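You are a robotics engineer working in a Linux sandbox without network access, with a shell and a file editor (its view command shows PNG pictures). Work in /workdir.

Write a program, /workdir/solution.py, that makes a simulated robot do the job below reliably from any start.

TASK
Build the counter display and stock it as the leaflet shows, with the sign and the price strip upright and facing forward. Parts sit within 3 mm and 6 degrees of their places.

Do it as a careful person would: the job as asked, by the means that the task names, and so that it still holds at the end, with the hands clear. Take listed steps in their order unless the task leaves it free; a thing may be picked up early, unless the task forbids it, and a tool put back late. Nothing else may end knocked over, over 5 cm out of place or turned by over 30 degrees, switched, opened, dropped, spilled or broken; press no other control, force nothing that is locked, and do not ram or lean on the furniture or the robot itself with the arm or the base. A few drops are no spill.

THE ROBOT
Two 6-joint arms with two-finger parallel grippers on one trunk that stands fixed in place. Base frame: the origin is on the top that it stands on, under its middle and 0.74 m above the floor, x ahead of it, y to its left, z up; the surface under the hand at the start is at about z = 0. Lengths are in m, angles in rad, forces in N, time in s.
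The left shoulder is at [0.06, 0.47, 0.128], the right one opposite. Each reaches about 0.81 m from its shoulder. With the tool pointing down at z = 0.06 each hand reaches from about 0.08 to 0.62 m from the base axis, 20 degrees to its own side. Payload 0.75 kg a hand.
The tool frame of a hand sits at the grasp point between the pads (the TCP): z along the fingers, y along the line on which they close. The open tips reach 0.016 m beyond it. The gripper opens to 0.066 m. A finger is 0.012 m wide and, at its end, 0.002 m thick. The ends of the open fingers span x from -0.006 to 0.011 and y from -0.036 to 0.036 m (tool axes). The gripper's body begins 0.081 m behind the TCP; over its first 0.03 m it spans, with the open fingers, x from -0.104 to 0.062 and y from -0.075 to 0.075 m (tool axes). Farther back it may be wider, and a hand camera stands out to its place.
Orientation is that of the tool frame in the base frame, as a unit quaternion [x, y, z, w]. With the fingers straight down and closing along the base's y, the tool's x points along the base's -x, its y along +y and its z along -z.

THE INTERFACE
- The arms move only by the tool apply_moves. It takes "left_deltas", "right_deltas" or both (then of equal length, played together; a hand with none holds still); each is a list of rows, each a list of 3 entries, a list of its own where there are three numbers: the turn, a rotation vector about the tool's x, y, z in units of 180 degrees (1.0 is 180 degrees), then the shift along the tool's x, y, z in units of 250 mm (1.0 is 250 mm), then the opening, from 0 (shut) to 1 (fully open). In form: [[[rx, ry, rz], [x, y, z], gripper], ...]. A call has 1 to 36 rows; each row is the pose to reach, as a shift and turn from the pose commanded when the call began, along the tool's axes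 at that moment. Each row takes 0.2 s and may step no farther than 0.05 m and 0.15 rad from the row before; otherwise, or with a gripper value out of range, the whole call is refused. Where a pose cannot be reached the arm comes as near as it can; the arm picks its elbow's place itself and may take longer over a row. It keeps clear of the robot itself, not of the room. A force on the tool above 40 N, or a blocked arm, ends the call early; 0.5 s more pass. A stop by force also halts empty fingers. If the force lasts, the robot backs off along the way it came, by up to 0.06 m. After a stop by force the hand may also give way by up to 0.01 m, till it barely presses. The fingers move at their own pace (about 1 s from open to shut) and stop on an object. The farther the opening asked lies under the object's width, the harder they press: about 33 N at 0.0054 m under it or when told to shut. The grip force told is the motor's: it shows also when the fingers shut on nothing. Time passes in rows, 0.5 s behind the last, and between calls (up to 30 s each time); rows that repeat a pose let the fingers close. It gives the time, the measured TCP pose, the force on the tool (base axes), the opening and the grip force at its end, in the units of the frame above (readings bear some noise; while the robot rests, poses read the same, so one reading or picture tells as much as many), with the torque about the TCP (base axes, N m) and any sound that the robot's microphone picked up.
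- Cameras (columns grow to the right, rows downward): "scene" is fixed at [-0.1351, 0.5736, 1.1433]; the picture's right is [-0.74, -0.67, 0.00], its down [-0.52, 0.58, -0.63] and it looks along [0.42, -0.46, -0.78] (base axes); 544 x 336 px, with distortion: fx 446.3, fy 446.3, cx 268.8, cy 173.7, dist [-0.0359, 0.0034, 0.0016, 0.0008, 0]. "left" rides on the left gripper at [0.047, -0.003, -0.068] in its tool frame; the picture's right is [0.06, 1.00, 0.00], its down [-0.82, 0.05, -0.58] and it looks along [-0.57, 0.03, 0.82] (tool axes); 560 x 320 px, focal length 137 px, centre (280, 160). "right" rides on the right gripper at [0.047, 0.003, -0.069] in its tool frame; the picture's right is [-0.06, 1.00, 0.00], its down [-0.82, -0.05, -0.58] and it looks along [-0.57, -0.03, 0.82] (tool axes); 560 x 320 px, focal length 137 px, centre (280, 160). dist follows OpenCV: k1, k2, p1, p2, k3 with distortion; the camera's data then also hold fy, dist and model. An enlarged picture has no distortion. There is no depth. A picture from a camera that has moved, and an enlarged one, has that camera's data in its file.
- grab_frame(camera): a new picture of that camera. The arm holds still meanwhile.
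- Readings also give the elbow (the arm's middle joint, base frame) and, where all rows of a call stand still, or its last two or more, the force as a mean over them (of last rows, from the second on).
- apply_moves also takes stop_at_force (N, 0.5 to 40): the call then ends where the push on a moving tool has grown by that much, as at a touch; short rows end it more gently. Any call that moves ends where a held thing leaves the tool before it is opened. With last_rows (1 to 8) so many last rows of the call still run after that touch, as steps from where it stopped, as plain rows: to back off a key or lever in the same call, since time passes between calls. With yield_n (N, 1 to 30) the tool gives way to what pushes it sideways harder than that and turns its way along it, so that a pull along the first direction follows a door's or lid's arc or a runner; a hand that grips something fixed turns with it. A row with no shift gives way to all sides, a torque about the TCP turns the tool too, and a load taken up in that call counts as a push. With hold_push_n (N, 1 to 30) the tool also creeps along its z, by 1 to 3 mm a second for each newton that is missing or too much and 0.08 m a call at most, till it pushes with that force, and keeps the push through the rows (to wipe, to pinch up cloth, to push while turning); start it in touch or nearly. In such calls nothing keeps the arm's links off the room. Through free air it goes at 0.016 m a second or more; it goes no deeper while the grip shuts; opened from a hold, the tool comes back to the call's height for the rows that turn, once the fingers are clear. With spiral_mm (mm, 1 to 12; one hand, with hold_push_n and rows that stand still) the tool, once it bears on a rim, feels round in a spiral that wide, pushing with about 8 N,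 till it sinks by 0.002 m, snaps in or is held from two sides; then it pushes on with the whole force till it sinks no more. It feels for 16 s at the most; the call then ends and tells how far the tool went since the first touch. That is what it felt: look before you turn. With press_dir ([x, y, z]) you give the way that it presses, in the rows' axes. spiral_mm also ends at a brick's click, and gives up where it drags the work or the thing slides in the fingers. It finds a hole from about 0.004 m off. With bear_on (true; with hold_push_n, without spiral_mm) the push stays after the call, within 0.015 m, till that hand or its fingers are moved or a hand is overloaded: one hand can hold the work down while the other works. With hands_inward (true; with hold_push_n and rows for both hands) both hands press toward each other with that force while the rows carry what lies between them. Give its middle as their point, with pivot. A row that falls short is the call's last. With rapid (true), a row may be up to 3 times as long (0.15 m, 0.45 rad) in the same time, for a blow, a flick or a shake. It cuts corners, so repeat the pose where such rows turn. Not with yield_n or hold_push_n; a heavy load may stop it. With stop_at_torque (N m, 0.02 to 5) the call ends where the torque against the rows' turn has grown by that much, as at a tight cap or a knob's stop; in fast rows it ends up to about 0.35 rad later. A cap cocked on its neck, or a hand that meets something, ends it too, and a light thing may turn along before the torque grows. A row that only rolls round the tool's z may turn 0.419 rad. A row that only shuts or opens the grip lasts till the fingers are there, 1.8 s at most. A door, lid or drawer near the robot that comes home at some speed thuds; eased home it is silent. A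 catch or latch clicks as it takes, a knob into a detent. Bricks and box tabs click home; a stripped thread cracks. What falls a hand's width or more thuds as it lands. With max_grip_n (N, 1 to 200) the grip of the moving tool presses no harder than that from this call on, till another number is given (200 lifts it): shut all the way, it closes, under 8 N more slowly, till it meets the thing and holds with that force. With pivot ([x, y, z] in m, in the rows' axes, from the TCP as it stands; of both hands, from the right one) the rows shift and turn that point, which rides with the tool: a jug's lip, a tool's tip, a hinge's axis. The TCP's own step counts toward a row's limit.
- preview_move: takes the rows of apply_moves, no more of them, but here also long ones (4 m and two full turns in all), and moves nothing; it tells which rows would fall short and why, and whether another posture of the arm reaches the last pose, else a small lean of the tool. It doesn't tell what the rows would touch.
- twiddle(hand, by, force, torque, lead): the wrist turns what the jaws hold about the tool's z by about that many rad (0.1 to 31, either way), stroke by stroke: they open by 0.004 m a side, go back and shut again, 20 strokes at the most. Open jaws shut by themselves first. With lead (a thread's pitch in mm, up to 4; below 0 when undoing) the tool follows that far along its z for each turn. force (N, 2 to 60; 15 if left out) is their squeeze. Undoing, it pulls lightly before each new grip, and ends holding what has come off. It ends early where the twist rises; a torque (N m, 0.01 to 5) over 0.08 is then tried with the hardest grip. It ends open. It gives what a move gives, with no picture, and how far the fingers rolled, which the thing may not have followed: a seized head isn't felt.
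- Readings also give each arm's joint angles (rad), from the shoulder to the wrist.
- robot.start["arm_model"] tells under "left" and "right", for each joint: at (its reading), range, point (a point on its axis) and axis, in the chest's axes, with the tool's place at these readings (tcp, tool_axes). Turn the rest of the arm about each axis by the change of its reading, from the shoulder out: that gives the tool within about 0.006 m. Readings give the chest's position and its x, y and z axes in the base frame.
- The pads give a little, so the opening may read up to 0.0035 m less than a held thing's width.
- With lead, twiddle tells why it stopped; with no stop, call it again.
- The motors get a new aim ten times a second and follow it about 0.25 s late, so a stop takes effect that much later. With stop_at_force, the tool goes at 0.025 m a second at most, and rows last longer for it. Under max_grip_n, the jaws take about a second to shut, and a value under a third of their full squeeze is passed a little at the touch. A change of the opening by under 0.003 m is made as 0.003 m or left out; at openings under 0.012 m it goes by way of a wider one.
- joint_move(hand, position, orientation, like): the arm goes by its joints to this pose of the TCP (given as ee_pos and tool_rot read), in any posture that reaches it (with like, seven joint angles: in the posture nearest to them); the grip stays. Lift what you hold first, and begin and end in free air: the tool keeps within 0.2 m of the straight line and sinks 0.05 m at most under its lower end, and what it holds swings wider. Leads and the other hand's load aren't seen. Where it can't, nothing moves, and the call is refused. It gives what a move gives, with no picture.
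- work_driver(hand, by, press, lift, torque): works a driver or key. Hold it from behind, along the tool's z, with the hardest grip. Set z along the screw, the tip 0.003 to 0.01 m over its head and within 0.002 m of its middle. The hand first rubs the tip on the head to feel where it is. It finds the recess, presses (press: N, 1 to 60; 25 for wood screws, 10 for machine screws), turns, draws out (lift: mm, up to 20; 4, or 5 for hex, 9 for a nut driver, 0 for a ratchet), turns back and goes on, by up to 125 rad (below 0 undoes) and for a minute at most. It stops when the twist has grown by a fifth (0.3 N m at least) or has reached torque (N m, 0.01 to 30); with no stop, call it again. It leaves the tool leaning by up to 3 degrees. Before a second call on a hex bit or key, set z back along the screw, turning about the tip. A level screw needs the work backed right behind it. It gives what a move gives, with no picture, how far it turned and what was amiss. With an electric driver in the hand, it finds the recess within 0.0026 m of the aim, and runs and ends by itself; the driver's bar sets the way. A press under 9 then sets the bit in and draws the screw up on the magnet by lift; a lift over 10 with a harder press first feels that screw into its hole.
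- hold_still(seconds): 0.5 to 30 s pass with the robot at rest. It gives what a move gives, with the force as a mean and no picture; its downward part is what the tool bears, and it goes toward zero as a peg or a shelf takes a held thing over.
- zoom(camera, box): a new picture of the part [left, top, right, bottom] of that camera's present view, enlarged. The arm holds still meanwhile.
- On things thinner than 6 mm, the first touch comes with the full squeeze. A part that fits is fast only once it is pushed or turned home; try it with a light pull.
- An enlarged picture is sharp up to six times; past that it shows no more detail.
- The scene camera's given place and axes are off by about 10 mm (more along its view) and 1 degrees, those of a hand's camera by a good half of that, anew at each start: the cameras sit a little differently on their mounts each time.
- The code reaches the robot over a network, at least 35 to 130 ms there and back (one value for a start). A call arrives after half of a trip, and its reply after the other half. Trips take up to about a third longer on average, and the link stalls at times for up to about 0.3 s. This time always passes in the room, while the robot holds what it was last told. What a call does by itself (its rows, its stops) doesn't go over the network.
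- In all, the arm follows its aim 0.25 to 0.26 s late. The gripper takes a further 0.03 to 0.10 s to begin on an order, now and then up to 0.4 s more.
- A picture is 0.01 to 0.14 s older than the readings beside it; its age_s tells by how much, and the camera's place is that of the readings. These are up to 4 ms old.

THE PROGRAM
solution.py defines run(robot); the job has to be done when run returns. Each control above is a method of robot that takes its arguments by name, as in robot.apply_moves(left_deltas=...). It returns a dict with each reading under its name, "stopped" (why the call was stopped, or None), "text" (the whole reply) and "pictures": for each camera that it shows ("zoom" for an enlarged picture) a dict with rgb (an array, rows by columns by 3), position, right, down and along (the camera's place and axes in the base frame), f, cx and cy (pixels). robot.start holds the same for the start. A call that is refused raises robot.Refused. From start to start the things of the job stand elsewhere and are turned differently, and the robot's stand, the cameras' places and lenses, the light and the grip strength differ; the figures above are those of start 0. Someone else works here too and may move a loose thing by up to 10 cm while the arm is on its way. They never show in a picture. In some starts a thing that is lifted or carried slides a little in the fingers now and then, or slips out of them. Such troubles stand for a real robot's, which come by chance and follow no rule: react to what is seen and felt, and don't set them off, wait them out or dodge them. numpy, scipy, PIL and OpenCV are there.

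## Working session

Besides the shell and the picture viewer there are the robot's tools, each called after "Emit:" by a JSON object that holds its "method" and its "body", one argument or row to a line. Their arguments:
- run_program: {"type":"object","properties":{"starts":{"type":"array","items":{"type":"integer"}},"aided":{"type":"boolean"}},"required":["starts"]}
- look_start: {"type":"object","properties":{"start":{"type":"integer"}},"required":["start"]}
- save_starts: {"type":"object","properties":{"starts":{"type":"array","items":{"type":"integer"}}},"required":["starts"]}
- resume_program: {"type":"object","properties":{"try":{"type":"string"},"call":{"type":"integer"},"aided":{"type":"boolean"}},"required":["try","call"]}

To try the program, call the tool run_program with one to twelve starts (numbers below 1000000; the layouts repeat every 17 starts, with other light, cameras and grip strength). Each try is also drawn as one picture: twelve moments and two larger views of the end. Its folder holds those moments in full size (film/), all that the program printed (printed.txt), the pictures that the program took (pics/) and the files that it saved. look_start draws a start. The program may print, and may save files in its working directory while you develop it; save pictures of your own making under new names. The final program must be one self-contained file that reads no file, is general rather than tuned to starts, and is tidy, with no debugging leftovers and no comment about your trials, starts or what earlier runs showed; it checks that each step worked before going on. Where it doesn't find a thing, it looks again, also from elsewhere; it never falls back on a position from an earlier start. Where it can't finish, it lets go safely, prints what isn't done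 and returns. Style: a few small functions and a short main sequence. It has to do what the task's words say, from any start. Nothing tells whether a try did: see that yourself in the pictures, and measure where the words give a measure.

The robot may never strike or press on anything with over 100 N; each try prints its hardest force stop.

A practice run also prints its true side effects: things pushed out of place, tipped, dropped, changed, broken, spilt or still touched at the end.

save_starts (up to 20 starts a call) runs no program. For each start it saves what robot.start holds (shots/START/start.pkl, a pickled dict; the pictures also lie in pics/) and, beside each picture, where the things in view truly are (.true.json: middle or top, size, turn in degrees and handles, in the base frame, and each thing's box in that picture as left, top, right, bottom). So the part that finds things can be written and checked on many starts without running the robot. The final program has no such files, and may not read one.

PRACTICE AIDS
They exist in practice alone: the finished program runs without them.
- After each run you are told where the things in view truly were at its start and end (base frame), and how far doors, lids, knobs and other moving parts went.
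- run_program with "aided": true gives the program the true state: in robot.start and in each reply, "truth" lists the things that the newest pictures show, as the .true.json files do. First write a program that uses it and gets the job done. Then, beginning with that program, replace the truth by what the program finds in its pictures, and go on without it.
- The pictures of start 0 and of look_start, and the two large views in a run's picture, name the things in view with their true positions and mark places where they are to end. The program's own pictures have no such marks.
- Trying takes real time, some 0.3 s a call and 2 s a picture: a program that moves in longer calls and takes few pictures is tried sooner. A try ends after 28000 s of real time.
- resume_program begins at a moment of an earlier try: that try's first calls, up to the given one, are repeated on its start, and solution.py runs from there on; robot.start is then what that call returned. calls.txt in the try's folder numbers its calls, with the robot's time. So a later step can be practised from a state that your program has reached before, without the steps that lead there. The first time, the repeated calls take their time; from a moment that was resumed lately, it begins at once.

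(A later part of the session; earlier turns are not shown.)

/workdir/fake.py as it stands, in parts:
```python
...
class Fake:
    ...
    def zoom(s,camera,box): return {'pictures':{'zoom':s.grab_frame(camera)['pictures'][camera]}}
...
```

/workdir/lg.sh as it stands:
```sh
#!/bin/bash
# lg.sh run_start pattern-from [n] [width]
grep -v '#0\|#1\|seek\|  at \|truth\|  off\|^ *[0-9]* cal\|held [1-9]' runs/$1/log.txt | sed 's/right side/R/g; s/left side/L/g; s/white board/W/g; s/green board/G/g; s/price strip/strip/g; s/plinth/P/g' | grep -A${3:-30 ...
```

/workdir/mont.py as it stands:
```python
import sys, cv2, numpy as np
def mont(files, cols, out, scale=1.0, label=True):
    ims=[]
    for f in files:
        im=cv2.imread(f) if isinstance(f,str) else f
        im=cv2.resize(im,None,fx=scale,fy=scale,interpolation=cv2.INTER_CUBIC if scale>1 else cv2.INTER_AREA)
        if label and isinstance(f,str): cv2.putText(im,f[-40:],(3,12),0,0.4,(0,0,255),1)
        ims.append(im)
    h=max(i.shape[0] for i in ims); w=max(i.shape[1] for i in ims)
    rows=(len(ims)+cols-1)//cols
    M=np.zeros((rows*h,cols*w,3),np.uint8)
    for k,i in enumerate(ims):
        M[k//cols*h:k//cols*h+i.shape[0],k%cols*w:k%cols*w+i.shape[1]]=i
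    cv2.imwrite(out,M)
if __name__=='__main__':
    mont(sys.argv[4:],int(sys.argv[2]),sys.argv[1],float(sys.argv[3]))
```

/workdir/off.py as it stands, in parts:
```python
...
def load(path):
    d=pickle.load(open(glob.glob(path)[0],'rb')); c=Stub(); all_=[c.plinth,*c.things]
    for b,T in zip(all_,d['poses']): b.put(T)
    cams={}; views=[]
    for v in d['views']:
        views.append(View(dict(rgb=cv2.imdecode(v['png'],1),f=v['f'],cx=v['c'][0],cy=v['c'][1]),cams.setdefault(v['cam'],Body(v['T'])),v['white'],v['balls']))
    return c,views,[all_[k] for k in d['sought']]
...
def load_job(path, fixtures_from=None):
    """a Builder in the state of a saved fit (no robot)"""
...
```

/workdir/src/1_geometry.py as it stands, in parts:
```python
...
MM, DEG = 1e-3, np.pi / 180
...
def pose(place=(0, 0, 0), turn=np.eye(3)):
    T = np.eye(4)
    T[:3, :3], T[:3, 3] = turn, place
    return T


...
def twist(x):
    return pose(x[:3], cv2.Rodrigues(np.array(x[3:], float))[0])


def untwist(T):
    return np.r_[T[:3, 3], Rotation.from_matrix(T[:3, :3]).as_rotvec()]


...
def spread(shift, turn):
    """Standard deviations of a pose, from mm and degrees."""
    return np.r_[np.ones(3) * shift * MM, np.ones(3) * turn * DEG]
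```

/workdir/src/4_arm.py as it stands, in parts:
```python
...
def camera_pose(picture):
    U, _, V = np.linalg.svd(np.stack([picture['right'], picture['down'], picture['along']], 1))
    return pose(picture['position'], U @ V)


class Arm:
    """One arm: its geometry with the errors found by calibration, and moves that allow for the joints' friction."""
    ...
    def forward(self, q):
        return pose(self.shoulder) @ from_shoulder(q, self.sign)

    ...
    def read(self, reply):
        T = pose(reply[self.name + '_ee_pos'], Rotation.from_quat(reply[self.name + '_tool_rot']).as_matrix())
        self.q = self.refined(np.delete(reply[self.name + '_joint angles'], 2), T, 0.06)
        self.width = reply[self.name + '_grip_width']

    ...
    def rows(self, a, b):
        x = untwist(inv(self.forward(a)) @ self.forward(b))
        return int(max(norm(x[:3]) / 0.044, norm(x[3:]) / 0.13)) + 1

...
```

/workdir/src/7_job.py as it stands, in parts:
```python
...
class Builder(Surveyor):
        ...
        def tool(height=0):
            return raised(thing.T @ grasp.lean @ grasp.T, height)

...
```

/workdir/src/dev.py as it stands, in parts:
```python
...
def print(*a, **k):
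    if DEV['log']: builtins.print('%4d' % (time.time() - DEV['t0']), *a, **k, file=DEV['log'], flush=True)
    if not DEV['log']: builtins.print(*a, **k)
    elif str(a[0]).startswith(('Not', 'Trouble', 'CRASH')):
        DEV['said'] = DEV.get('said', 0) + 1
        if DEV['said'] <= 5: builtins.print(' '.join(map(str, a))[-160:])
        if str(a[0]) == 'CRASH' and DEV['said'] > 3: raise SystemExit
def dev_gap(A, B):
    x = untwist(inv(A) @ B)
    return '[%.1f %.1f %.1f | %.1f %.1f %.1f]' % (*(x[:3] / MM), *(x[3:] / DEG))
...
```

```bash
cd /workdir && ./lg.sh 022_start8 "== R" 40 200; cat off.py
```

```text
 294 == R left 0.11 direct 0.11 tilt -20 [ 8.  0. 60.] None
 304 pick look 0.94 [-0.2 -0.6 -0.0 | 0.0 0.0 -0.0]
 306 pick look 0.89 [-0.0 0.2 0.0 | 0.0 0.0 -0.0]
 308 pick look 0.89 [0.0 -0.1 0.1 | 0.0 0.0 0.0]
 310 grip 0.0048 [0.2 -0.1 0.8 | 0.1 0.2 0.3]
 312   held 0 [-0.4 -0.3 0.3 | -0.1 0.4 0.4] R 0.85 
 313 stand R [0.166 0.244 0.069] [-20.2 -0.2 6.8 | -0.0 20.5 0.5]
 323 stood [0.1 -3.0 1.8 | -0.5 0.5 0.1] 6.4 0.0057
 326   held 0 [-5.3 -0.0 2.2 | 0.4 5.2 0.3] R 0.65 
 326 EXP after [-5.9 -0.2 3.1 | 0.4 5.2 0.3]
 327 stand R [0.171 0.222 0.066] [15.0 0.3 -0.3 | 0.3 -14.8 0.4]
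 337 stood [-2.7 0.3 -1.3 | -0.0 0.8 0.1] 6.4 0.0054
 340   held 0 [1.7 0.3 1.5 | 0.0 -0.8 0.4] R 0.88 
 340 EXP after [1.0 -0.2 3.6 | 0.0 -0.8 0.4]
 345   held 0 [0.1 -0.1 0.2 | -0.1 -0.1 -0.0] R 0.87 
 356   held 0 [-1.2 0.6 -1.4 | 0.0 0.7 0.4] R 0.67  P 0.54 [0.1 0.6 0.0 | -0.0 -0.0 0.0]
 356 heights 17.5 18.9 [-1.8 1.9 18.2 | 0.2 0.9 0.5]
 359 peck [-0.9 0.8 1.3 | 0.1 0.2 0.1] [-0.2 -0.5 -3.2 | 0.0 0.1 0.0]
 362   held 0 [0.3 0.1 -0.2 | -0.1 -0.1 -0.2] R 0.66  P 0.62 [-0.2 0.7 0.0 | -0.0 -0.0 0.0]
 362 heights -0.7 -0.5 [-0.9 -1.1 -0.6 | -0.3 0.2 -0.2]
 370 left 0.84 [-0.8 -0.3 -1.4 | 0.2 0.9 -0.0]
 370 Trouble: string indices must be integers, not 'numpy.bool'
 370 CRASH all last):
  File "solution.py", line 1468, in attempt
    step(*arguments)
    ~~~~^^^^^^^^^^^^
  File "solution.py", line 1450, in build
    self.install(thing)
    ~~~~~~~~~~~~^^^^^^^
  File "solution.py", line 1397, in install
    self.deliver(thing, thing.stop)
    ~~~~~~~~~~~~^^^^^^^^^^^^^^^^^^^
  File "solution.py", line 1380, in deliver
    self.place(thing, stop, self.carry(thing, self.seat_of(thing) if stop is None else stop))
    ~~~~~~~~~~^^^^^^^^^^^^^^^^^^^^^^^^^^^^^^^^^^^^^^^^^^^^^^^^^^^^^^^^^^^^^^^^^^^^^^^^^^^^^^^
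  File "solution.py", line 1342, in place
    dev_sign(self)  #dev
    ~~~~~~~~^^^^^^
  File "solution.py", line 1542, in dev_sign
    if t['name'] == 'stepped side': seen['RL'[t['centre'][1] > cell.P.T[1, 3]]] = t
                                         ~~~~^^^^^^^^^^^^^^^^^^^^^^^^^^^^^^^^^^^^^^
"""offline helpers: exec(open('off.py').read())"""
import glob,json,time
from mont import mont
exec(open('solution.py').read())
class Stub:
    def __init__(s): s.plinth=Body(None,PLINTH); s.things=parts_of_display()
    bodies=Cell.bodies
def load(path):
    d=pickle.load(open(glob.glob(path)[0],'rb')); c=Stub(); all_=[c.plinth,*c.things]
    for b,T in zip(all_,d['poses']): b.put(T)
    cams={}; views=[]
    for v in d['views']:
        views.append(View(dict(rgb=cv2.imdecode(v['png'],1),f=v['f'],cx=v['c'][0],cy=v['c'][1]),cams.setdefault(v['cam'],Body(v['T'])),v['white'],v['balls']))
    return c,views,[all_[k] for k in d['sought']]
def rectify(v,F,ur,vr,res,grid=0.005):
    us=np.arange(ur[0],ur[1],res); vs=np.arange(vr[1],vr[0],-res)
    X=apply(F,np.stack(np.broadcast_arrays(us[None,:],0,vs[:,None]),-1)); uv=(v.project(X)[0]-0.5).astype(np.float32)
    im=cv2.remap(v.rgb,uv[...,0],uv[...,1],cv2.INTER_CUBIC)[...,::-1].copy(); g=im.copy()
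    for u in np.arange(np.ceil(ur[0]/grid)*grid,ur[1],grid):
        x=int(round((u-ur[0])/res)); cv2.line(g,(x,0),(x,len(vs)),(255,0,0),1); cv2.putText(im,'%d'%round(u*1000),(x+2,12),0,0.4,(0,0,255),1)
    for w in np.arange(np.ceil(vr[0]/grid)*grid,vr[1],grid):
        y=int(round((vr[1]-w)/res)); cv2.line(g,(0,y),(len(us),y),(255,0,0),1); cv2.putText(im,'%d'%round(w*1000),(2,y-2),0,0.4,(0,0,255),1)
    return cv2.addWeighted(im,0.75,g,0.25,0)
def load_survey(path):
    d=pickle.load(open(glob.glob(path)[0],'rb')); c,views,_=load(path)
    for t in c.things: t.put(None)
    c.truth=d['truth']; c.bases=d['base']
    P=[t for t in c.truth if t['name']=='display plinth'][0]
    c.W=c.plinth.T @ inv(pose((*P['centre'][:2], 0), rz((P['yaw'] + 90) * DEG)))
    return c,views
def load_job(path, fixtures_from=None):
    """a Builder in the state of a saved fit (no robot)"""
    run=path.split('/')[1]; n=int(run.split('start')[1])
    class R: pass
    r=R(); r.start=pickle.load(open('shots/%d/start.pkl'%(n%17),'rb')); job=Builder(r); job.unseen=False
    s=pickle.load(open('runs/%s/000survey.pkl'%run,'rb')); d=pickle.load(open(glob.glob(path)[0],'rb'))
    for a,e in zip(job.arms,s['errors']): a.set_errors(e)
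    for b,T in zip([job.plinth,*job.things],d['poses']): b.put(T); b.found=T is not None
    for t,done in zip(job.things,d['done']): t.done=done
    shapes={'leaflet':LEAFLET,'next':NEIGHBOURS,'leaflet end':LEAFLET,'far leaflet':LEAFLET,'pole':POLE,'left':ARM_BASE,'right':ARM_BASE,'rack':RACK}
    job.fixtures={k:Body(T,shapes[k]) for k,T in d['fixtures'].items()}
    return job
```

```bash
cd /workdir && ls runs/022_start83 | head -50; ls runs/022_start83/pics | wc -l; tail -5 runs/022_start83/calls.txt | cut -c1-300; grep -n "" runs/022_start83/calls.txt | sed -n '195,235p' | cut -c1-200
```

```text
000survey.pkl
001pick.pkl
002pick.pkl
003pick.pkl
004fit.pkl
005fit.pkl
006fit.pkl
007fit.pkl
008survey.pkl
009pick.pkl
010pick.pkl
011pick.pkl
012fit.pkl
013fit.pkl
014fit.pkl
015fit.pkl
016fit.pkl
017fit.pkl
018fit.pkl
019fit.pkl
020fit.pkl
021fit.pkl
022fit.pkl
023fit.pkl
024survey.pkl
025fit.pkl
026fit.pkl
027fit.pkl
028survey.pkl
029pick.pkl
030pick.pkl
031pick.pkl
032survey.pkl
033pick.pkl
034pick.pkl
035pick.pkl
036fit.pkl
037fit.pkl
038fit.pkl
039fit.pkl
040fit.pkl
041fit.pkl
042fit.pkl
043fit.pkl
044fit.pkl
045fit.pkl
046fit.pkl
047fit.pkl
048survey.pkl
049fit.pkl
524
779 1463.6 s apply_moves
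780 1464.4 s joint_move
781 1475.9 s apply_moves
782 1479.9 s apply_moves
783 1480.7 s joint_move
195:195 455.1 s zoom
196:196 457.8 s apply_moves
197:197 458.6 s joint_move
198:198 458.7 s zoom
199:199 460.7 s apply_moves
200:200 468.0 s apply_moves
201:201 468.8 s joint_move
202:202 468.9 s zoom
203:203 469.1 s zoom
204:204 469.1 s zoom
205:205 469.3 s zoom
206:206 471.6 s apply_moves
207:207 473.6 s apply_moves
208:208 475.0 s apply_moves
209:209 476.6 s apply_moves
210:210 478.1 s apply_moves
211:211 479.9 s apply_moves
212:212 480.0 s zoom
213:213 480.1 s zoom
214:214 480.2 s zoom
215:215 480.3 s zoom
216:216 482.6 s apply_moves
217:217 484.4 s apply_moves
218:218 486.0 s apply_moves
219:219 487.8 s apply_moves
220:220 489.2 s apply_moves
221:221 491.1 s apply_moves
222:222 491.2 s zoom
223:223 491.3 s zoom
224:224 491.4 s zoom
225:225 491.5 s zoom
226:226 493.8 s apply_moves
227:227 495.6 s apply_moves
228:228 497.2 s apply_moves
229:229 499.1 s apply_moves
230:230 500.7 s apply_moves
231:231 502.5 s apply_moves
232:232 502.6 s zoom
233:233 502.7 s zoom
234:234 502.8 s zoom
235:235 502.9 s zoom
```

```bash
cd /workdir && ls runs/022_start83/pics | sed -n '1,6p' && ls runs/022_start83/pics | grep -E '^(19[5-9]|2[0-3][0-9])_' | head -60 && python3 - <<'E'
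import pickle,numpy as np
np.set_printoptions(precision=4,suppress=True,linewidth=200)
m=pickle.load(open('runs/022_start83/dev.pkl','rb'))
print(len(m) if m else m)
E
```

```text
000_left.json
000_left.png
000_right.json
000_right.png
000_scene.json
000_scene.png
195_right.json
195_right.png
202_left.json
202_left.png
205_left.json
205_left.png
208_left.json
208_left.png
211_left.json
211_left.png
219_zoom.json
219_zoom.png
221_zoom.json
221_zoom.png
223_zoom.json
223_zoom.png
230_zoom.json
230_zoom.png
233_zoom.json
233_zoom.png
237_zoom.json
237_zoom.png
238_zoom.json
238_zoom.png
239_zoom.json
239_zoom.png
344
```

```bash
cd /workdir && python3 - <<'E'
exec(open('off.py').read())
import re
job=load_job('runs/022_start83/015fit.pkl')
A=job.arms[1]
m=pickle.load(open('runs/022_start83/dev.pkl','rb'))
idx=[k for k,x in enumerate(m) if x['arm']=='right' and not x['free']]
print(idx[:20])
for k in range(idx[0]-4,idx[0]+24):
    x=m[k]
    if x['arm']!='right': continue
    print(k,x['free'],'q',np.round(x['q'],4),'aim-q',np.round((x['aim']-x['q'])*1e3,1),'way',x['way'].astype(int),'tool',np.round(A.tool(x['q'])[:3,3]*1e3,1))
for n in (14,15,16,17,18):
    d=pickle.load(open('runs/022_start83/%03dfit.pkl'%n,'rb'))
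    print(n,[np.round((v['T']@inv(A.eye))[:3,3]*1e3,1) for v in d['views'][2:3]], np.round(d['poses'][0][:3,3]*1e3,1), np.round(d['poses'][1][:3,3]*1e3,1))
E
for f in runs/022_start83/pics/2[3-9]*_zoom.json; do python3 -c "
import json,sys
d=json.load(open('$f')); print('$f'[-14:], d.get('position'), d.get('age_s'))"; done | head -40
```

```text
[67, 69, 71, 73, 75, 77, 79, 81, 83, 85, 87, 89, 91, 93, 95, 97, 99, 101, 103, 105]
63 True q [ 1.126  0.218  1.867 -0.815  0.939 -1.527] aim-q [  1.8 -34.6  -2.3  -8.8   1.8   9.7] way [-1 -1  1 -1 -1  1] tool [ 339.7 -120.5  106. ]
64 True q [ 1.136  0.253  1.9   -0.864  0.907 -1.45 ] aim-q [ 2.  -0.1 -2.1 -4.6 -4.6 -4.3] way [ 1  1  1 -1 -1  1] tool [ 336.6 -121.1   84.8]
66 True q [ 1.133  0.253  1.916 -0.874  0.88  -1.44 ] aim-q [ -4.6 -35.1  -0.7  -6.1  -5.9  -0.8] way [-1 -1  1 -1 -1  1] tool [ 336.1 -121.1   80.5]
67 False q [ 1.133  0.267  1.924 -0.899  0.867 -1.414] aim-q [-3.6  2.7  1.4  3.1 -7.2 -4.6] way [-1  1  1 -1 -1  1] tool [ 337.4 -121.2   74.2]
68 True q [ 1.13   0.262  1.92  -0.878  0.873 -1.44 ] aim-q [ -1.3 -43.9 -10.5   6.3   5.2  -6.9] way [-1 -1 -1  1  1 -1] tool [ 336.8 -122.1   75.7]
69 False q [ 1.133  0.267  1.922 -0.894  0.866 -1.424] aim-q [ 2.8  3.   3.  -1.7 -5.7  5.2] way [ 1  1  1 -1 -1  1] tool [ 337.  -120.5   74.3]
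70 True q [ 1.136  0.257  1.919 -0.871  0.876 -1.442] aim-q [ -1.1 -41.8  -9.2  -0.3   1.8  -5.5] way [ 0 -1 -1  1  1 -1] tool [ 334.1 -120.3   77.8]
71 False q [ 1.134  0.265  1.924 -0.891  0.868 -1.428] aim-q [-5.1  5.   1.2 -4.1 -7.4  9.2] way [-1  1  1 -1 -1  1] tool [ 336.2 -120.9   74.5]
72 True q [ 1.136  0.254  1.925 -0.895  0.871 -1.428] aim-q [  4.  -39.   -1.7  -4.7   9.5   6.3] way [ 1 -1  1 -1  1  1] tool [ 336.  -120.7   79.2]
73 False q [ 1.138  0.265  1.93  -0.913  0.862 -1.407] aim-q [ 1.3  6.   0.8 -2.4  1.5  8.6] way [ 1  1  1 -1 -1  1] tool [ 335.8 -119.8   74.3]
74 True q [ 1.137  0.257  1.923 -0.889  0.88  -1.428] aim-q [ -4.2 -39.9  -8.5  -1.5   1.5  -0.4] way [-1 -1 -1  1  1 -1] tool [ 335.6 -122.    78.4]
75 False q [ 1.135  0.267  1.927 -0.909  0.867 -1.403] aim-q [-3.1  4.1  3.6 -6.2 -4.1  3.6] way [ 0  1  1 -1 -1  1] tool [ 337.  -121.    74.1]
76 True q [ 1.139  0.257  1.926 -0.897  0.872 -1.417] aim-q [  1.2 -40.4 -11.7   5.2   9.1  -9.9] way [ 1 -1 -1  1  1 -1] tool [ 335.1 -120.7   77.7]
77 False q [ 1.138  0.26   1.94  -0.916  0.864 -1.4  ] aim-q [-4.9 11.8 -9.4  1.3 -0.3  1.3] way [-1  1  1 -1 -1  1] tool [ 335.1 -122.8   74.2]
78 True q [ 1.137  0.258  1.932 -0.908  0.878 -1.408] aim-q [ -3.3 -39.9 -13.8   2.5   4.7  -5.7] way [ 0 -1 -1  1  1 -1] tool [ 336.4 -123.7   77. ]
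79 False q [ 1.141  0.265  1.937 -0.929  0.867 -1.384] aim-q [ 1.8  7.5 -2.4 -0.5 -3.7  0. ] way [ 1  1  1 -1 -1  1] tool [ 336.1 -121.7   74. ]
80 True q [ 1.139  0.26   1.928 -0.902  0.88  -1.414] aim-q [ -4.1 -41.5 -10.8  -3.5   2.5  -1.1] way [-1 -1 -1  1  1 -1] tool [ 335.3 -122.5   76.7]
81 False q [ 1.137  0.267  1.933 -0.925  0.867 -1.389] aim-q [-2.   6.5 -0.1 -4.4 -3.3  4.2] way [ 0  1  1 -1 -1  1] tool [ 337.3 -121.9   73.9]
82 True q [ 1.141  0.257  1.933 -0.913  0.873 -1.4  ] aim-q [  2.3 -39.2 -14.2   6.2   9.8 -12.4] way [ 1 -1 -1  1  1 -1] tool [ 335.1 -121.7   77.5]
83 False q [ 1.144  0.264  1.939 -0.929  0.867 -1.388] aim-q [-7.4  8.6 -4.5 -0.2 -3.   4.4] way [-1  1  1 -1 -1  1] tool [ 334.6 -121.4   73.9]
84 True q [ 1.143  0.262  1.929 -0.918  0.888 -1.398] aim-q [ -3.6 -41.4  -9.1  -0.6   0.6  -1.9] way [-1 -1 -1  1  1 -1] tool [ 335.8 -123.    77.3]
85 False q [ 1.142  0.271  1.933 -0.939  0.876 -1.374] aim-q [-2.3  3.7  3.3 -3.8 -6.9  4.3] way [ 0  1  1 -1 -1  1] tool [ 337.4 -121.9   73.8]
86 True q [ 1.145  0.26   1.928 -0.912  0.888 -1.403] aim-q [  1.8 -39.6  -8.4  -6.1  -0.5   2.8] way [ 1 -1 -1  1  1 -1] tool [ 334.9 -122.4   77.8]
87 False q [ 1.142  0.269  1.934 -0.934  0.873 -1.382] aim-q [-1.6  6.5  1.7 -7.6 -3.5 12.4] way [-1  1  1 -1 -1  1] tool [ 336.8 -121.6   74.1]
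88 True q [ 1.145  0.258  1.934 -0.923  0.881 -1.391] aim-q [  3.1 -37.7 -13.3   2.6   7.9  -6. ] way [ 1 -1 -1  1  1 -1] tool [ 334.9 -122.1   77.9]
89 False q [ 1.145  0.268  1.94  -0.946  0.869 -1.374] aim-q [ 2.5  6.9 -3.   3.6  1.5  6.1] way [ 0  1  1 -1 -1  1] tool [ 335.8 -121.1   73.8]
90 True q [ 1.145  0.264  1.938 -0.937  0.88  -1.382] aim-q [  2.8 -41.3  -4.4  -1.1   6.    2.7] way [ 0 -1  1  1  1 -1] tool [ 335.6 -123.    75.4]
14 [array([ 336.5, -121.2,   83.3])] [311.7 -19.1   0.5] [ 327.1 -120.6   28.7]
15 [array([ 337. , -121.4,   74.9])] [311.5 -19.7   0.5] [ 327.1 -120.4   20.6]
16 [array([ 336. , -123.3,   74.7])] [311.5 -19.8   0.5] [ 326.3 -122.1   20.4]
17 [array([ 335.4, -122.3,   74.7])] [311.6 -20.    0.5] [ 325.8 -121.    20.5]
18 [array([ 336.7, -121.8,   74.5])] [311.6 -20.1   0.5] [ 327.2 -120.8   20.4]
/230_zoom.json [0.3413, 0.0688, 0.1783] 0.035
/233_zoom.json [0.3457, -0.13, 0.1889] 0.046
/237_zoom.json [0.417, 0.1736, 0.1558] 0.032
/238_zoom.json [0.417, 0.1736, 0.1557] 0.018
/239_zoom.json [0.3414, -0.1296, 0.1659] 0.024
/240_zoom.json [0.3414, -0.1296, 0.1659] 0.02
/248_zoom.json [0.4173, 0.1728, 0.1553] 0.017
/249_zoom.json [0.4173, 0.1728, 0.1552] 0.017
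/250_zoom.json [0.3421, -0.1299, 0.1576] 0.023
/251_zoom.json [0.3421, -0.1299, 0.1576] 0.022
/258_zoom.json [0.4176, 0.1724, 0.1541] 0.015
/259_zoom.json [0.4176, 0.1724, 0.1541] 0.025
/260_zoom.json [0.3401, -0.132, 0.1574] 0.031
/261_zoom.json [0.3401, -0.132, 0.1574] 0.04
/268_zoom.json [0.4177, 0.1721, 0.1534] 0.046
/269_zoom.json [0.4177, 0.1721, 0.1534] 0.045
/270_zoom.json [0.3388, -0.1307, 0.1574] 0.018
/271_zoom.json [0.3389, -0.1307, 0.1574] 0.027
/279_zoom.json [0.4176, 0.1722, 0.1528] 0.03
/280_zoom.json [0.4176, 0.1722, 0.1528] 0.039
/281_zoom.json [0.3393, -0.13, 0.1572] 0.022
/282_zoom.json [0.3393, -0.13, 0.1572] 0.021
/289_zoom.json [0.4176, 0.1722, 0.1524] 0.014
/290_zoom.json [0.4176, 0.1722, 0.1524] 0.023
/291_zoom.json [0.3384, -0.1316, 0.157] 0.029
/292_zoom.json [0.3384, -0.1316, 0.157] 0.038
```

Emit:
{"method": "save_starts", "body": {
  "starts": [83,70,57,77]
}}

```text
shots/83: start.pkl, pics/000_scene.true.json, pics/000_right.true.json, pics/000_left.true.json
shots/70: start.pkl, pics/000_scene.true.json, pics/000_right.true.json, pics/000_left.true.json
shots/57: start.pkl, pics/000_scene.true.json, pics/000_right.true.json, pics/000_left.true.json
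shots/77: start.pkl, pics/000_scene.true.json, pics/000_right.true.json, pics/000_left.true.json
```

```bash
cd /workdir && python3 - <<'E'
exec(open('off.py').read())
class R: pass
for n in sorted(int(p.split('/')[1]) for p in glob.glob('shots/*')):
    r=R(); r.start=pickle.load(open('shots/%d/start.pkl'%n,'rb'))
    out=[]
    for name in ('left','right'):
        a=Arm(r,name); s=r.start
        T = pose(s[name + '_ee_pos'], Rotation.from_quat(s[name + '_tool_rot']).as_matrix())
        at=np.array(s['arm_model'][name]['at']); 
        out.append((dev_gap(a.forward(np.delete(at,2)),T), np.abs(at-np.array(s[name+'_joint angles'])).max().round(4), (a.mount[:3,3]*1e3).round(1)))
    print(n,*out)
r.start=pickle.load(open('shots/83/start.pkl','rb'))
print(r.start['arm_model']['right'])
print({k:v for k,v in r.start['pictures']['right'].items() if k!='rgb'})
E
cat runs/022_start83/pics/250_zoom.json; cat runs/022_start83/pics/000_right.json
```

```text
0 ('[-0.1 -0.0 0.1 | 0.0 0.0 -0.1]', np.float64(0.0009), array([ 46.8,  -2.6, -68.5])) ('[-0.2 0.0 -0.2 | -0.0 -0.1 0.0]', np.float64(0.0012), array([ 45. ,   2.8, -68.3]))
1 ('[0.1 0.2 0.4 | 0.1 -0.0 -0.1]', np.float64(0.0012), array([ 46.8,  -2.3, -68. ])) ('[-0.2 -0.0 0.3 | 0.1 -0.1 0.0]', np.float64(0.001), array([ 45.2,   3.2, -67.7]))
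2 ('[-0.2 0.1 -0.0 | 0.0 0.0 -0.1]', np.float64(0.0011), array([ 47.2,  -2.6, -68.4])) ('[-0.0 0.1 0.1 | -0.0 -0.1 0.0]', np.float64(0.001), array([ 47.1,   4.8, -68.1]))
3 ('[-0.2 -0.0 0.3 | -0.1 -0.1 -0.1]', np.float64(0.0013), array([ 46.4,  -2.7, -68.2])) ('[-0.1 0.1 0.1 | 0.0 -0.0 0.1]', np.float64(0.0011), array([ 45.5,   2.1, -68.1]))
4 ('[-0.1 -0.1 0.1 | 0.0 -0.1 0.0]', np.float64(0.0012), array([ 46.6,  -2.5, -68.2])) ('[-0.1 0.2 0.2 | -0.0 -0.1 -0.0]', np.float64(0.0009), array([ 45.5,   2.4, -68. ]))
5 ('[-0.2 0.1 0.0 | 0.0 -0.1 -0.0]', np.float64(0.0013), array([ 46.7,  -2.6, -68.4])) ('[-0.2 0.1 0.0 | 0.0 -0.1 0.0]', np.float64(0.0009), array([ 45.7,   2. , -68.2]))
6 ('[-0.1 0.1 -0.5 | -0.1 -0.1 -0.1]', np.float64(0.0008), array([ 47.2,  -2.8, -68.4])) ('[-0.1 0.1 -0.1 | -0.1 -0.0 0.0]', np.float64(0.0011), array([ 48.2,   2.9, -68.3]))
7 ('[-0.2 -0.0 0.2 | -0.0 -0.1 -0.1]', np.float64(0.0007), array([ 47.1,  -3.1, -68. ])) ('[0.0 -0.0 0.3 | 0.0 -0.0 0.0]', np.float64(0.0006), array([ 48.5,   2.6, -68.1]))
8 ('[-0.2 0.1 0.3 | -0.1 -0.0 -0.0]', np.float64(0.0009), array([ 47.4,  -2.6, -68.3])) ('[-0.1 -0.2 0.1 | -0.0 0.0 0.0]', np.float64(0.001), array([ 47.2,   4.5, -68.1]))
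9 ('[-0.2 -0.0 0.3 | 0.1 -0.1 -0.1]', np.float64(0.001), array([ 46.7,  -2.9, -68.4])) ('[-0.0 0.1 0.0 | -0.1 -0.0 0.1]', np.float64(0.001), array([ 46.6,   1.7, -68. ]))
10 ('[0.2 0.0 0.3 | -0.0 -0.1 -0.1]', np.float64(0.0009), array([ 46.8,  -2.9, -68.1])) ('[-0.1 -0.2 0.0 | -0.0 0.0 0.1]', np.float64(0.0008), array([ 46.8,   1.8, -68.2]))
11 ('[-0.1 0.2 0.3 | -0.0 -0.0 -0.1]', np.float64(0.001), array([ 46.8,  -2.7, -68.2])) ('[0.0 -0.1 -0.1 | -0.0 -0.1 0.1]', np.float64(0.001), array([ 45.7,   3.1, -68.1]))
12 ('[0.2 0.2 0.1 | -0.0 -0.1 -0.1]', np.float64(0.001), array([ 46.8,  -2.9, -68.2])) ('[-0.3 0.1 -0.0 | -0.1 -0.1 0.1]', np.float64(0.0007), array([ 45.3,   2.7, -68.1]))
13 ('[-0.2 0.1 0.1 | -0.0 -0.0 -0.1]', np.float64(0.001), array([ 47.3,  -2.5, -68.2])) ('[-0.2 -0.0 -0.0 | 0.0 -0.1 -0.0]', np.float64(0.0008), array([ 46.1,   3.8, -68.1]))
14 ('[0.2 -0.0 0.1 | -0.1 -0.0 -0.1]', np.float64(0.0008), array([ 47.1,  -2.6, -68.3])) ('[-0.1 0.2 0.1 | 0.0 -0.0 -0.0]', np.float64(0.0009), array([ 46.1,   3.6, -68.2]))
15 ('[0.2 0.1 -0.0 | 0.1 -0.1 -0.1]', np.float64(0.001), array([ 47.2,  -2.8, -68.3])) ('[-0.3 0.1 0.1 | -0.0 -0.0 -0.0]', np.float64(0.001), array([ 46.2,   2. , -68.2]))
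16 ('[-0.0 0.0 0.0 | 0.0 0.0 -0.0]', np.float64(0.001), array([ 47.2,  -2.4, -68.2])) ('[-0.1 -0.1 0.1 | -0.0 -0.1 -0.0]', np.float64(0.0012), array([ 45.7,   3.9, -68. ]))
57 ('[0.0 0.0 0.1 | 0.0 -0.1 -0.1]', np.float64(0.001), array([ 47.3,  -3. , -68.4])) ('[-0.1 -0.0 0.0 | 0.0 -0.0 0.1]', np.float64(0.0008), array([ 48.3,   3.7, -68.1]))
70 ('[0.0 0.0 -0.1 | 0.0 -0.1 -0.1]', np.float64(0.0011), array([ 46.8,  -2.4, -68.6])) ('[-0.2 0.2 -0.2 | 0.0 -0.0 -0.0]', np.float64(0.0011), array([ 45.9,   3.6, -68.1]))
77 ('[-0.1 0.0 -0.2 | 0.1 -0.0 -0.0]', np.float64(0.001), array([ 46.8,  -3. , -68.5])) ('[-0.2 -0.2 -0.2 | -0.1 -0.1 -0.0]', np.float64(0.001), array([ 46.7,   1. , -68.2]))
83 ('[-0.1 0.1 -0.1 | 0.1 -0.1 -0.1]', np.float64(0.0009), array([ 47.2,  -2.4, -68.4])) ('[-0.1 -0.1 0.0 | 0.0 -0.1 0.1]', np.float64(0.0008), array([ 46.5,   4.3, -68. ]))
{'at': [0.72518, 0.19548, 0.0, 1.35664, -0.00017, 1.60029, 0.72431], 'range': [[-3.05433, 3.05433], [-1.81514, 1.22173], [0.0, 0.0], [0.03491, 3.10669], [-3.05433, 3.05433], [-1.8326, 2.19911], [-3.05433, 3.05433]], 'point': [[0.06, -0.47, -0.048], [0.06, -0.47, 0.0], [0.06, -0.47, 0.0], [0.1473, -0.3926, 0.2827], [0.297, -0.2599, 0.2865], [0.3718, -0.1936, 0.2883], [0.371, -0.1944, 0.1836]], 'axis': [[0.0, 0.0, 1.0], [-0.6633, 0.7483, 0.0], [0.0, 0.0, 0.0], [-0.6633, 0.7483, 0.0], [0.7482, 0.6632, 0.0186], [-0.6633, 0.7483, -0.0001], [-0.008, -0.0073, -0.9999]], 'slides': [False, False, False, False, False, False, False], 'tcp': [0.3703, -0.1951, 0.0886], 'tool_axes': [[-1.0, -0.0002, 0.0072], [-0.0002, 1.0, -0.0073], [-0.0072, -0.0073, -0.9999]]}
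{'position': array([ 0.324, -0.19 ,  0.285]), 'right': array([ 0.059,  0.998, -0.005]), 'down': array([ 0.821, -0.046,  0.57 ]), 'along': array([ 0.568, -0.038, -0.822]), 'f': 137.3, 'cx': 280.0, 'cy': 160.0, 'age_s': 0.043}
{"position": [0.3421, -0.1299, 0.1576], "right": [-0.062, -0.9979, -0.0219], "down": [-0.9942, 0.0636, -0.086], "along": [0.0871, 0.0164, -0.996], "f": 149.5, "cx": 304.9, "cy": 174.2, "age_s": 0.023}{"position": [0.3242, -0.1904, 0.285], "right": [0.0595, 0.9982, -0.0046], "down": [0.8207, -0.0463, 0.5695], "along": [0.5682, -0.0376, -0.822], "f": 137.3, "cx": 280.0, "cy": 160.0, "age_s": 0.043}
```

```bash
cd /workdir && python3 - <<'E'
exec(open('off.py').read())
class R: pass
for run,n in (('022_start83',83),('022_start70',70),('021_start57',57),('021_start1',1)):
    r=R(); r.start=pickle.load(open('shots/%d/start.pkl'%n,'rb'))
    m=pickle.load(open('runs/%s/dev.pkl'%run,'rb'))
    pics=[json.load(open(p)) for p in sorted(glob.glob('runs/%s/pics/*zoom.json'%run))]
    for name in ('left','right'):
        a=Arm(r,name); F=[a.forward(x['q']) for x in m if x['arm']==name]
        C=np.array([f@a.mount for f in F]); rows=[]
        for p in pics:
            T=camera_pose(p); d=norm(C[:,:3,3]-T[:3,3],axis=1)+0.3*norm(C[:,:3,:3]-T[:3,:3],axis=(1,2))
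            k=d.argmin()
            if norm(C[k,:3,:3]-T[:3,:3])<0.004 and d[k]<0.008: rows.append((F[k],T))
        A=np.vstack([np.c_[f[:3,:3],np.eye(3)] for f,T in rows]); b=np.concatenate([T[:3,3]-f[:3,3] for f,T in rows])
        x=np.linalg.lstsq(A,b,rcond=None)[0]
        jump=np.array([T[:3,3]-(f@a.mount)[:3,3] for f,T in rows])
        print(run,name,len(rows),'mount',(x[:3]*1e3).round(1),'world',(x[3:]*1e3).round(1),'resid',((A@x-b).std()*1e3).round(2),'jump max',(np.abs(jump).max(0)*1e3).round(1),'median',np.median(norm(jump,axis=1)*1e3).round(1))
E
```

```text
022_start83 left 7 mount [ 47.1  -2.6 -69.3] world [-0.2 -0.1 -0.4] resid 0.4 jump max [0.8 0.6 1.3] median 0.6
022_start83 right 5 mount [ 45.9   0.8 -62.2] world [-2.8 -1.9  3.3] resid 0.98 jump max [2.9 3.1 4. ] median 4.3
022_start70 left 85 mount [ 47.1  -2.8 -68.5] world [ 0.1  0.3 -0.1] resid 0.22 jump max [0.8 1.4 2.3] median 0.7
022_start70 right 13 mount [ 46.8   3.1 -68. ] world [0.9 1.2 0.2] resid 0.46 jump max [2.4 2.1 1.6] median 2.0
021_start57 left 18 mount [ 47.1  -2.8 -68.5] world [-0.3 -0.2 -0.1] resid 0.57 jump max [0.7 0.5 2.5] median 0.5
021_start57 right 6 mount [ 47.5   3.1 -67.4] world [-1.6  1.   0.7] resid 0.46 jump max [2.8 2.5 1. ] median 1.4
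021_start1 left 22 mount [ 47.2  -2.8 -68.5] world [ 0.2  0.4 -0.4] resid 0.43 jump max [0.8 1.2 1.9] median 1.0
021_start1 right 48 mount [ 47.    2.8 -68.5] world [ 1.8  0.2 -0.4] resid 0.34 jump max [4.1 1.6 2.6] median 3.2
```

```bash
cd /workdir && cat > tmp/mount.py <<'E'
exec(open('off.py').read())
class R: pass
for run,n in (('022_start83',83),('022_start70',70),('021_start57',57),('021_start1',1),('021_start8',8),('021_start77',77)):
    if not glob.glob('runs/%s/dev.pkl'%run): continue
    r=R(); r.start=pickle.load(open('shots/%d/start.pkl'%n,'rb'))
    m=pickle.load(open('runs/%s/dev.pkl'%run,'rb'))
    pics=[camera_pose(json.load(open(p))) for p in sorted(glob.glob('runs/%s/pics/*zoom.json'%run))]
    for name in ('left','right'):
        a=Arm(r,name); F=np.array([a.forward(x['q']) for x in m if x['arm']==name])
        x=np.zeros(12)
        for lim in (0.03,0.012,0.005,0.003):
            C=twist(x[:6])@F@a.mount@twist(x[6:]); rows=[]
            for T in pics:
                d=norm(C[:,:3,3]-T[:3,3],axis=1)+0.3*norm(C[:,:3,:3]-T[:3,:3],axis=(1,2)); k=d.argmin()
                if d[k]<lim: rows.append((F[k],T))
            f=lambda x: np.concatenate([untwist(inv(T)@twist(x[:6])@G@a.mount@twist(x[6:]))/spread(0.3,0.06) for G,T in rows])
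            x=least_squares(f,x,loss='soft_l1',x_scale=1e-3).x
        M=a.mount@twist(x[6:]); res=f(x).reshape(-1,6)*spread(0.3,0.06)
        print(run,name,len(rows),'W',dev_gap(np.eye(4),twist(x[:6])),'mount',(M[:3,3]*1e3).round(1),(untwist(M)[3:]/DEG).round(2),'resid',np.median(norm(res[:,:3],axis=1)*1e3).round(2),np.median(norm(res[:,3:],axis=1)/DEG).round(3))
E
python3 - < tmp/mount.py; grep -n "zoom" fake.py | head
```

```text
022_start83 left 32 W [-2.0 0.4 -5.1 | 0.5 0.3 -0.2] mount [ 46.6  -1.8 -71.2] [-28.51 -26.27  83.66] resid 0.96 0.099
022_start83 right 82 W [0.2 1.7 -0.4 | 0.1 -0.0 0.0] mount [ 47.5   2.8 -68.3] [-26.85 -28.6   90.24] resid 0.29 0.056
022_start70 left 92 W [0.2 0.2 -0.3 | 0.0 -0.0 0.0] mount [ 47.1  -2.8 -68.6] [-28.12 -26.46  83.58] resid 0.23 0.049
022_start70 right 34 W [-1.0 4.4 2.9 | 0.1 1.2 -0.3] mount [ 46.1   1.2 -69.1] [-27.03 -28.36  89.73] resid 0.32 0.075
021_start57 left 16 W [-0.0 -0.4 -0.4 | -0.0 -0.1 0.0] mount [ 47.1  -2.9 -68.5] [-28.11 -26.46  83.6 ] resid 0.27 0.049
021_start57 right 9 W [-1.0 2.2 -0.4 | 0.1 -0.1 0.0] mount [ 46.6   2.8 -68.6] [-26.74 -28.43  90.12] resid 1.15 0.133
021_start1 left 22 W [0.3 0.6 -2.3 | 0.1 -0.0 0.0] mount [ 47.9  -2.6 -70. ] [-28.08 -26.33  83.64] resid 0.71 0.139
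021_start1 right 60 W [1.9 0.2 -0.7 | 0.0 -0.0 0.0] mount [ 47.1   2.8 -68.6] [-26.9  -28.55  90.22] resid 0.23 0.052
33:    def zoom(s,camera,box): return {'pictures':{'zoom':s.grab_frame(camera)['pictures'][camera]}}
```

```bash
cd /workdir && grep -v '#0\|#1\|  off\|^ *[0-9]* cal\|held [1-9]\|^  File\|^    \|truth\|^$\|jar\|spray\|peck' runs/022_start70/log.txt | cut -c1-150 | head -90
```

```text
   1 plinth 0.62
 137    seek right side 0.25 0.65 [0.38  0.3   0.004]
 139    seek left side 0.24 0.66 [0.308 0.3   0.004]
 141    seek white board 0.46 0.6 [ 0.26  -0.312  0.   ]
 143    seek green board 0.52 0.76 [ 0.372 -0.26   0.   ]
 144    seek price strip 0.19 0.37 [0.252 0.3   0.004]
 144    seek price strip 0.16 0.14 [0.252 0.328 0.004]
 145    seek price strip 0.12 0.1 [0.252 0.348 0.004]
 145    seek price strip 0.12 0.24 [0.252 0.28  0.004]
 146    seek price strip 0.1 0.04 [0.226 0.323 0.002]
 148    seek sign 0.22 0.61 [0.452 0.304 0.004]
 201   at right side (array([-0.015,  0.282,  0.076]), 'up 1.00')
 201   at left side (array([0.056, 0.282, 0.077]), 'up 1.00')
 201   at white board (array([-0.062, -0.323,  0.008]), 'up 1.00')
 201   at green board (array([ 0.046, -0.277,  0.008]), 'up 1.00')
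 201   at price strip (array([-0.074,  0.287,  0.022]), 'up 1.00')
 201   at sign (array([0.126, 0.287, 0.047]), 'up 1.00')
 201   leaflet [ 0.179 -0.308]
 236 == right side left 0.8 direct 0.8 tilt -30 [ 8.  0. 60.] None
 250 pick look 0.91 [-1.7 0.3 0.0 | -0.1 0.0 0.1]
 251 pick look 0.89 [-0.0 -0.1 -0.1 | -0.1 0.0 -0.1]
 253 pick look 0.93 [0.2 0.0 0.1 | -0.0 0.0 -0.0]
 254 grip 0.0048 [-1.0 -1.2 -1.1 | 0.1 -0.3 -0.2]
 257   held 0 [-1.7 -0.2 -1.1 | -0.2 1.6 0.0] right side 0.75 
 264   held 0 [1.4 -0.1 2.7 | -0.1 -1.7 0.1] right side 0.82 
 276   held 0 [-0.1 -0.3 -0.2 | -0.2 0.1 -0.2] right side 0.75  plinth 0.75 [-1.6 -0.1 -0.0 | 0.0 -0.0 -0.1]
 276 heights 13.3 14.0 [-0.1 1.0 13.6 | 0.3 0.5 0.1]
 284   held 0 [-0.6 -0.1 0.2 | 0.1 0.4 0.2] right side 0.74  plinth 0.74 [-0.1 -0.1 -0.0 | 0.0 -0.0 0.0]
 284 heights 0.5 0.6 [-0.1 0.2 0.5 | 0.2 0.0 0.0]
 291 left 0.83 [-0.0 -0.0 0.5 | -0.1 -0.0 0.2]
 291 Trouble: string indices must be integers, not 'numpy.bool'
 291 CRASH all last):
TypeError: string indices must be integers, not 'numpy.bool'
 376    seek right side 0.3 0.76 [ 0.338 -0.089  0.007]
 376    seek left side 0.3 0.54 [0.381 0.302 0.005]
 378    seek left side 0.28 0.54 [0.38  0.3   0.004]
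 380    seek white board 0.3 0.4 [ 0.263 -0.306  0.002]
 382    seek white board 0.32 0.44 [ 0.26  -0.308  0.   ]
 382    seek white board 0.26 0.13 [ 0.26  -0.328  0.   ]
 382    seek white board 0.24 0.11 [ 0.264 -0.288  0.   ]
 383    seek white board 0.24 0.14 [ 0.272 -0.24   0.   ]
 383    seek green board 0.3 0.72 [ 0.371 -0.261  0.001]
 384    seek price strip 0.3 0.5 [0.251 0.303 0.005]
 387    seek sign 0.3 0.52 [0.451 0.303 0.004]
 423   at right side (array([ 0.011, -0.106,  0.078]), 'up 1.00')
 423   at left side (array([0.056, 0.282, 0.077]), 'up 1.00')
 423   at white board (array([-0.062, -0.323,  0.006]), 'up 1.00')
 423   at green board (array([ 0.046, -0.278,  0.007]), 'up 1.00')
 423   at price strip (array([-0.074,  0.286,  0.022]), 'up 1.00')
 423   at sign (array([0.126, 0.286, 0.047]), 'up 1.00')
 423   leaflet [ 0.18  -0.308]
 446
 446 Trouble: string indices must be integers, not 'numpy.bool'
 446 CRASH Traceback (most recent call last):
TypeError: string indices must be integers, not 'numpy.bool'
 536    seek right side 0.3 0.51 [ 0.339 -0.09   0.008]
 538    seek right side 0.29 0.57 [0.38  0.3   0.004]
 543    seek left side 0.19 0.09 [0.464 0.556 0.004]
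 543    seek left side 0.12 0.06 [0.364 0.288 0.004]
 543    seek left side 0.1 0.07 [0.444 0.56  0.004]
 544    seek left side 0.09 0.06 [0.483 0.56  0.004]
 546    seek left side 0.1 0.01 [ 0.715 -0.68   0.003]
 546    seek left side 0.1 0.03 [0.472 0.56  0.003]
 546    seek left side 0.09 0.01 [ 0.699 -0.645  0.003]
 546    seek left side 0.09 0.06 [0.551 0.555 0.003]
 547    seek left side 0.11 0.04 [0.449 0.549 0.003]
 548    seek left side 0.1 0.05 [0.722 0.587 0.003]
 548    seek left side 0.09 0.02 [0.547 0.583 0.003]
 548    seek left side 0.09 0.02 [0.6   0.56  0.003]
 549    seek white board 0.3 0.6 [ 0.261 -0.307  0.001]
 550    seek white board 0.45 0.6 [ 0.26  -0.308  0.   ]
 551    seek green board 0.3 0.58 [ 0.369 -0.261  0.002]
 552    seek green board 0.47 0.56 [ 0.372 -0.26   0.   ]
 553    seek price strip 0.3 0.49 [0.25  0.303 0.004]
 554    seek sign 0.3 0.46 [0.451 0.302 0.005]
 585   at right side (array([0.055, 0.28 , 0.076]), 'up 1.00')
 585   at left side NOT FOUND
 585   at white board (array([-0.062, -0.323,  0.006]), 'up 1.00')
 585   at green board (array([ 0.046, -0.278,  0.006]), 'up 1.00')
 585   at price strip (array([-0.074,  0.285,  0.023]), 'up 1.00')
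 585   at sign (array([0.125, 0.286, 0.047]), 'up 1.00')
 585   leaflet [ 0.181 -0.311]
 597 == right side left 0.94 direct 0.94 tilt -25 [-3.  0. 50.] None
 615 pick look 0.97 [0.1 0.7 0.1 | -0.1 0.0 0.5]
 617 pick look 0.81 [-0.3 0.2 0.0 | 0.0 0.0 -0.2]
 619 pick look 0.92 [-0.3 -0.1 0.0 | -0.0 0.0 0.2]
 619 grip 0.0048 [0.9 -1.0 1.5 | -0.2 0.1 0.0]
 621   held 0 [0.6 -0.1 1.1 | -0.2 -0.1 0.1] right side 0.77 
 630   held 0 [0.4 0.0 0.6 | 0.2 0.1 0.0] right side 0.49 
 646   held 0 [-0.9 -0.1 -1.6 | -0.3 0.8 -0.2] right side 0.41  plinth 0.54 [-1.1 -1.9 0.0 | -0.0 -0.0 0.1]
```

```bash
cd /workdir && grep -n "Trouble\|==\|grip\|pick look\|set down\|left [0-9]\|  at .*side" runs/022_start83/log.txt | grep -v "jar\|spray" | cut -c1-150 | sed -n '8,50p'
```

```text
16:  48 cal left 0.79 [1.1 -1.1 0.2 | -0.2 -0.3 -0.1]
18:  56 cal left 1.0 [-0.4 0.3 0.6 | 0.2 0.1 -0.0]
72: 241   at right side (array([-0.015,  0.281,  0.076]), 'up 1.00')
73: 241   at left side (array([0.055, 0.281, 0.076]), 'up 1.00')
95: 275 == right side left 1.88 direct inf tilt -15 [ 8.  0. 60.] [0.327 0.085 0.006]
96: 287 pick look 0.94 [-1.4 -0.8 -0.0 | -0.0 0.0 -0.1]
98: 289 pick look 0.93 [-0.1 0.1 0.1 | -0.0 0.0 -0.1]
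100: 290 pick look 0.99 [0.1 0.0 0.1 | -0.0 0.0 -0.0]
102: 292 grip 0.005 [0.7 0.4 0.6 | -0.2 0.1 -0.0]
114: 326 left 0.82 [-0.5 -0.7 0.3 | -0.0 0.0 -0.6]
115: 326 Trouble: string indices must be integers, not 'numpy.bool'
133:    if t['name'] == 'stepped side': seen['RL'[t['centre'][1] > cell.plinth.T[1, 3]]] = t
180: 444   at right side (array([0.01 , 0.105, 0.079]), 'up 1.00')
181: 444   at left side (array([0.054, 0.281, 0.077]), 'up 1.00')
203: 461 == right side right 1.0 direct 1.0 tilt -40 [16.  0. 48.] None
204: 481 pick look 0.63 [-1.0 -1.5 -0.2 | 0.1 0.0 0.2]
206: 484 pick look 0.85 [-0.0 -0.1 -0.2 | -0.0 0.0 0.0]
208: 485 pick look 0.76 [-0.1 -0.1 -0.4 | -0.0 0.0 0.0]
210: 488 grip 0.005 [1.0 -0.6 1.2 | 0.1 -0.1 0.1]
273: 646 Trouble: the right side does not go in
337: 739   at right side (array([-0.056, -0.48 ,  0.364]), 'up 0.57')
338: 739   at left side (array([0.056, 0.278, 0.077]), 'up 1.00')
362: 795 left 0.83 [-0.6 1.4 0.2 | -0.1 0.1 0.4]
363: 795 Trouble: string indices must be integers, not 'numpy.bool'
378:    if t['name'] == 'stepped side': seen['RL'[t['centre'][1] > cell.plinth.T[1, 3]]] = t
435: 953   at right side (array([0.011, 0.105, 0.079]), 'up 1.00')
436: 953   at left side (array([0.057, 0.279, 0.077]), 'up 1.00')
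458: 978 == right side right 1.28 direct 1.28 tilt -40 [16.  0. 48.] None
459:1009 pick look 0.6 [-0.8 -1.7 -0.2 | 0.0 0.0 0.2]
461:1011 pick look 0.76 [0.1 -0.2 -0.3 | -0.0 0.0 0.0]
463:1012 pick look 0.84 [-0.1 -0.2 -0.4 | -0.0 0.0 -0.1]
465:1017 Trouble: the right hand does not get down to the right side
510:1172   at right side (array([0.011, 0.105, 0.078]), 'up 1.00')
511:1172   at left side (array([0.057, 0.279, 0.077]), 'up 1.00')
533:1201 == right side right 1.34 direct 1.34 tilt -40 [ 8.  0. 60.] None
534:1231 pick look 0.71 [-0.8 -1.2 -0.4 | 0.1 0.0 0.0]
536:1234 pick look 0.85 [-0.1 0.0 -0.1 | -0.0 0.0 0.1]
538:1235 pick look 0.83 [-0.1 -0.0 -0.1 | -0.0 0.0 -0.0]
540:1239 grip 0.005 [-1.9 -0.5 0.4 | 0.2 -0.3 -0.0]
605:1391 Trouble: the right side does not go in
671:1480   at right side (array([-0.051, -0.479,  0.347]), 'up 0.56')
672:1480   at left side (array([0.057, 0.278, 0.076]), 'up 1.00')
748:1645 Trouble: the right side does not go in
```

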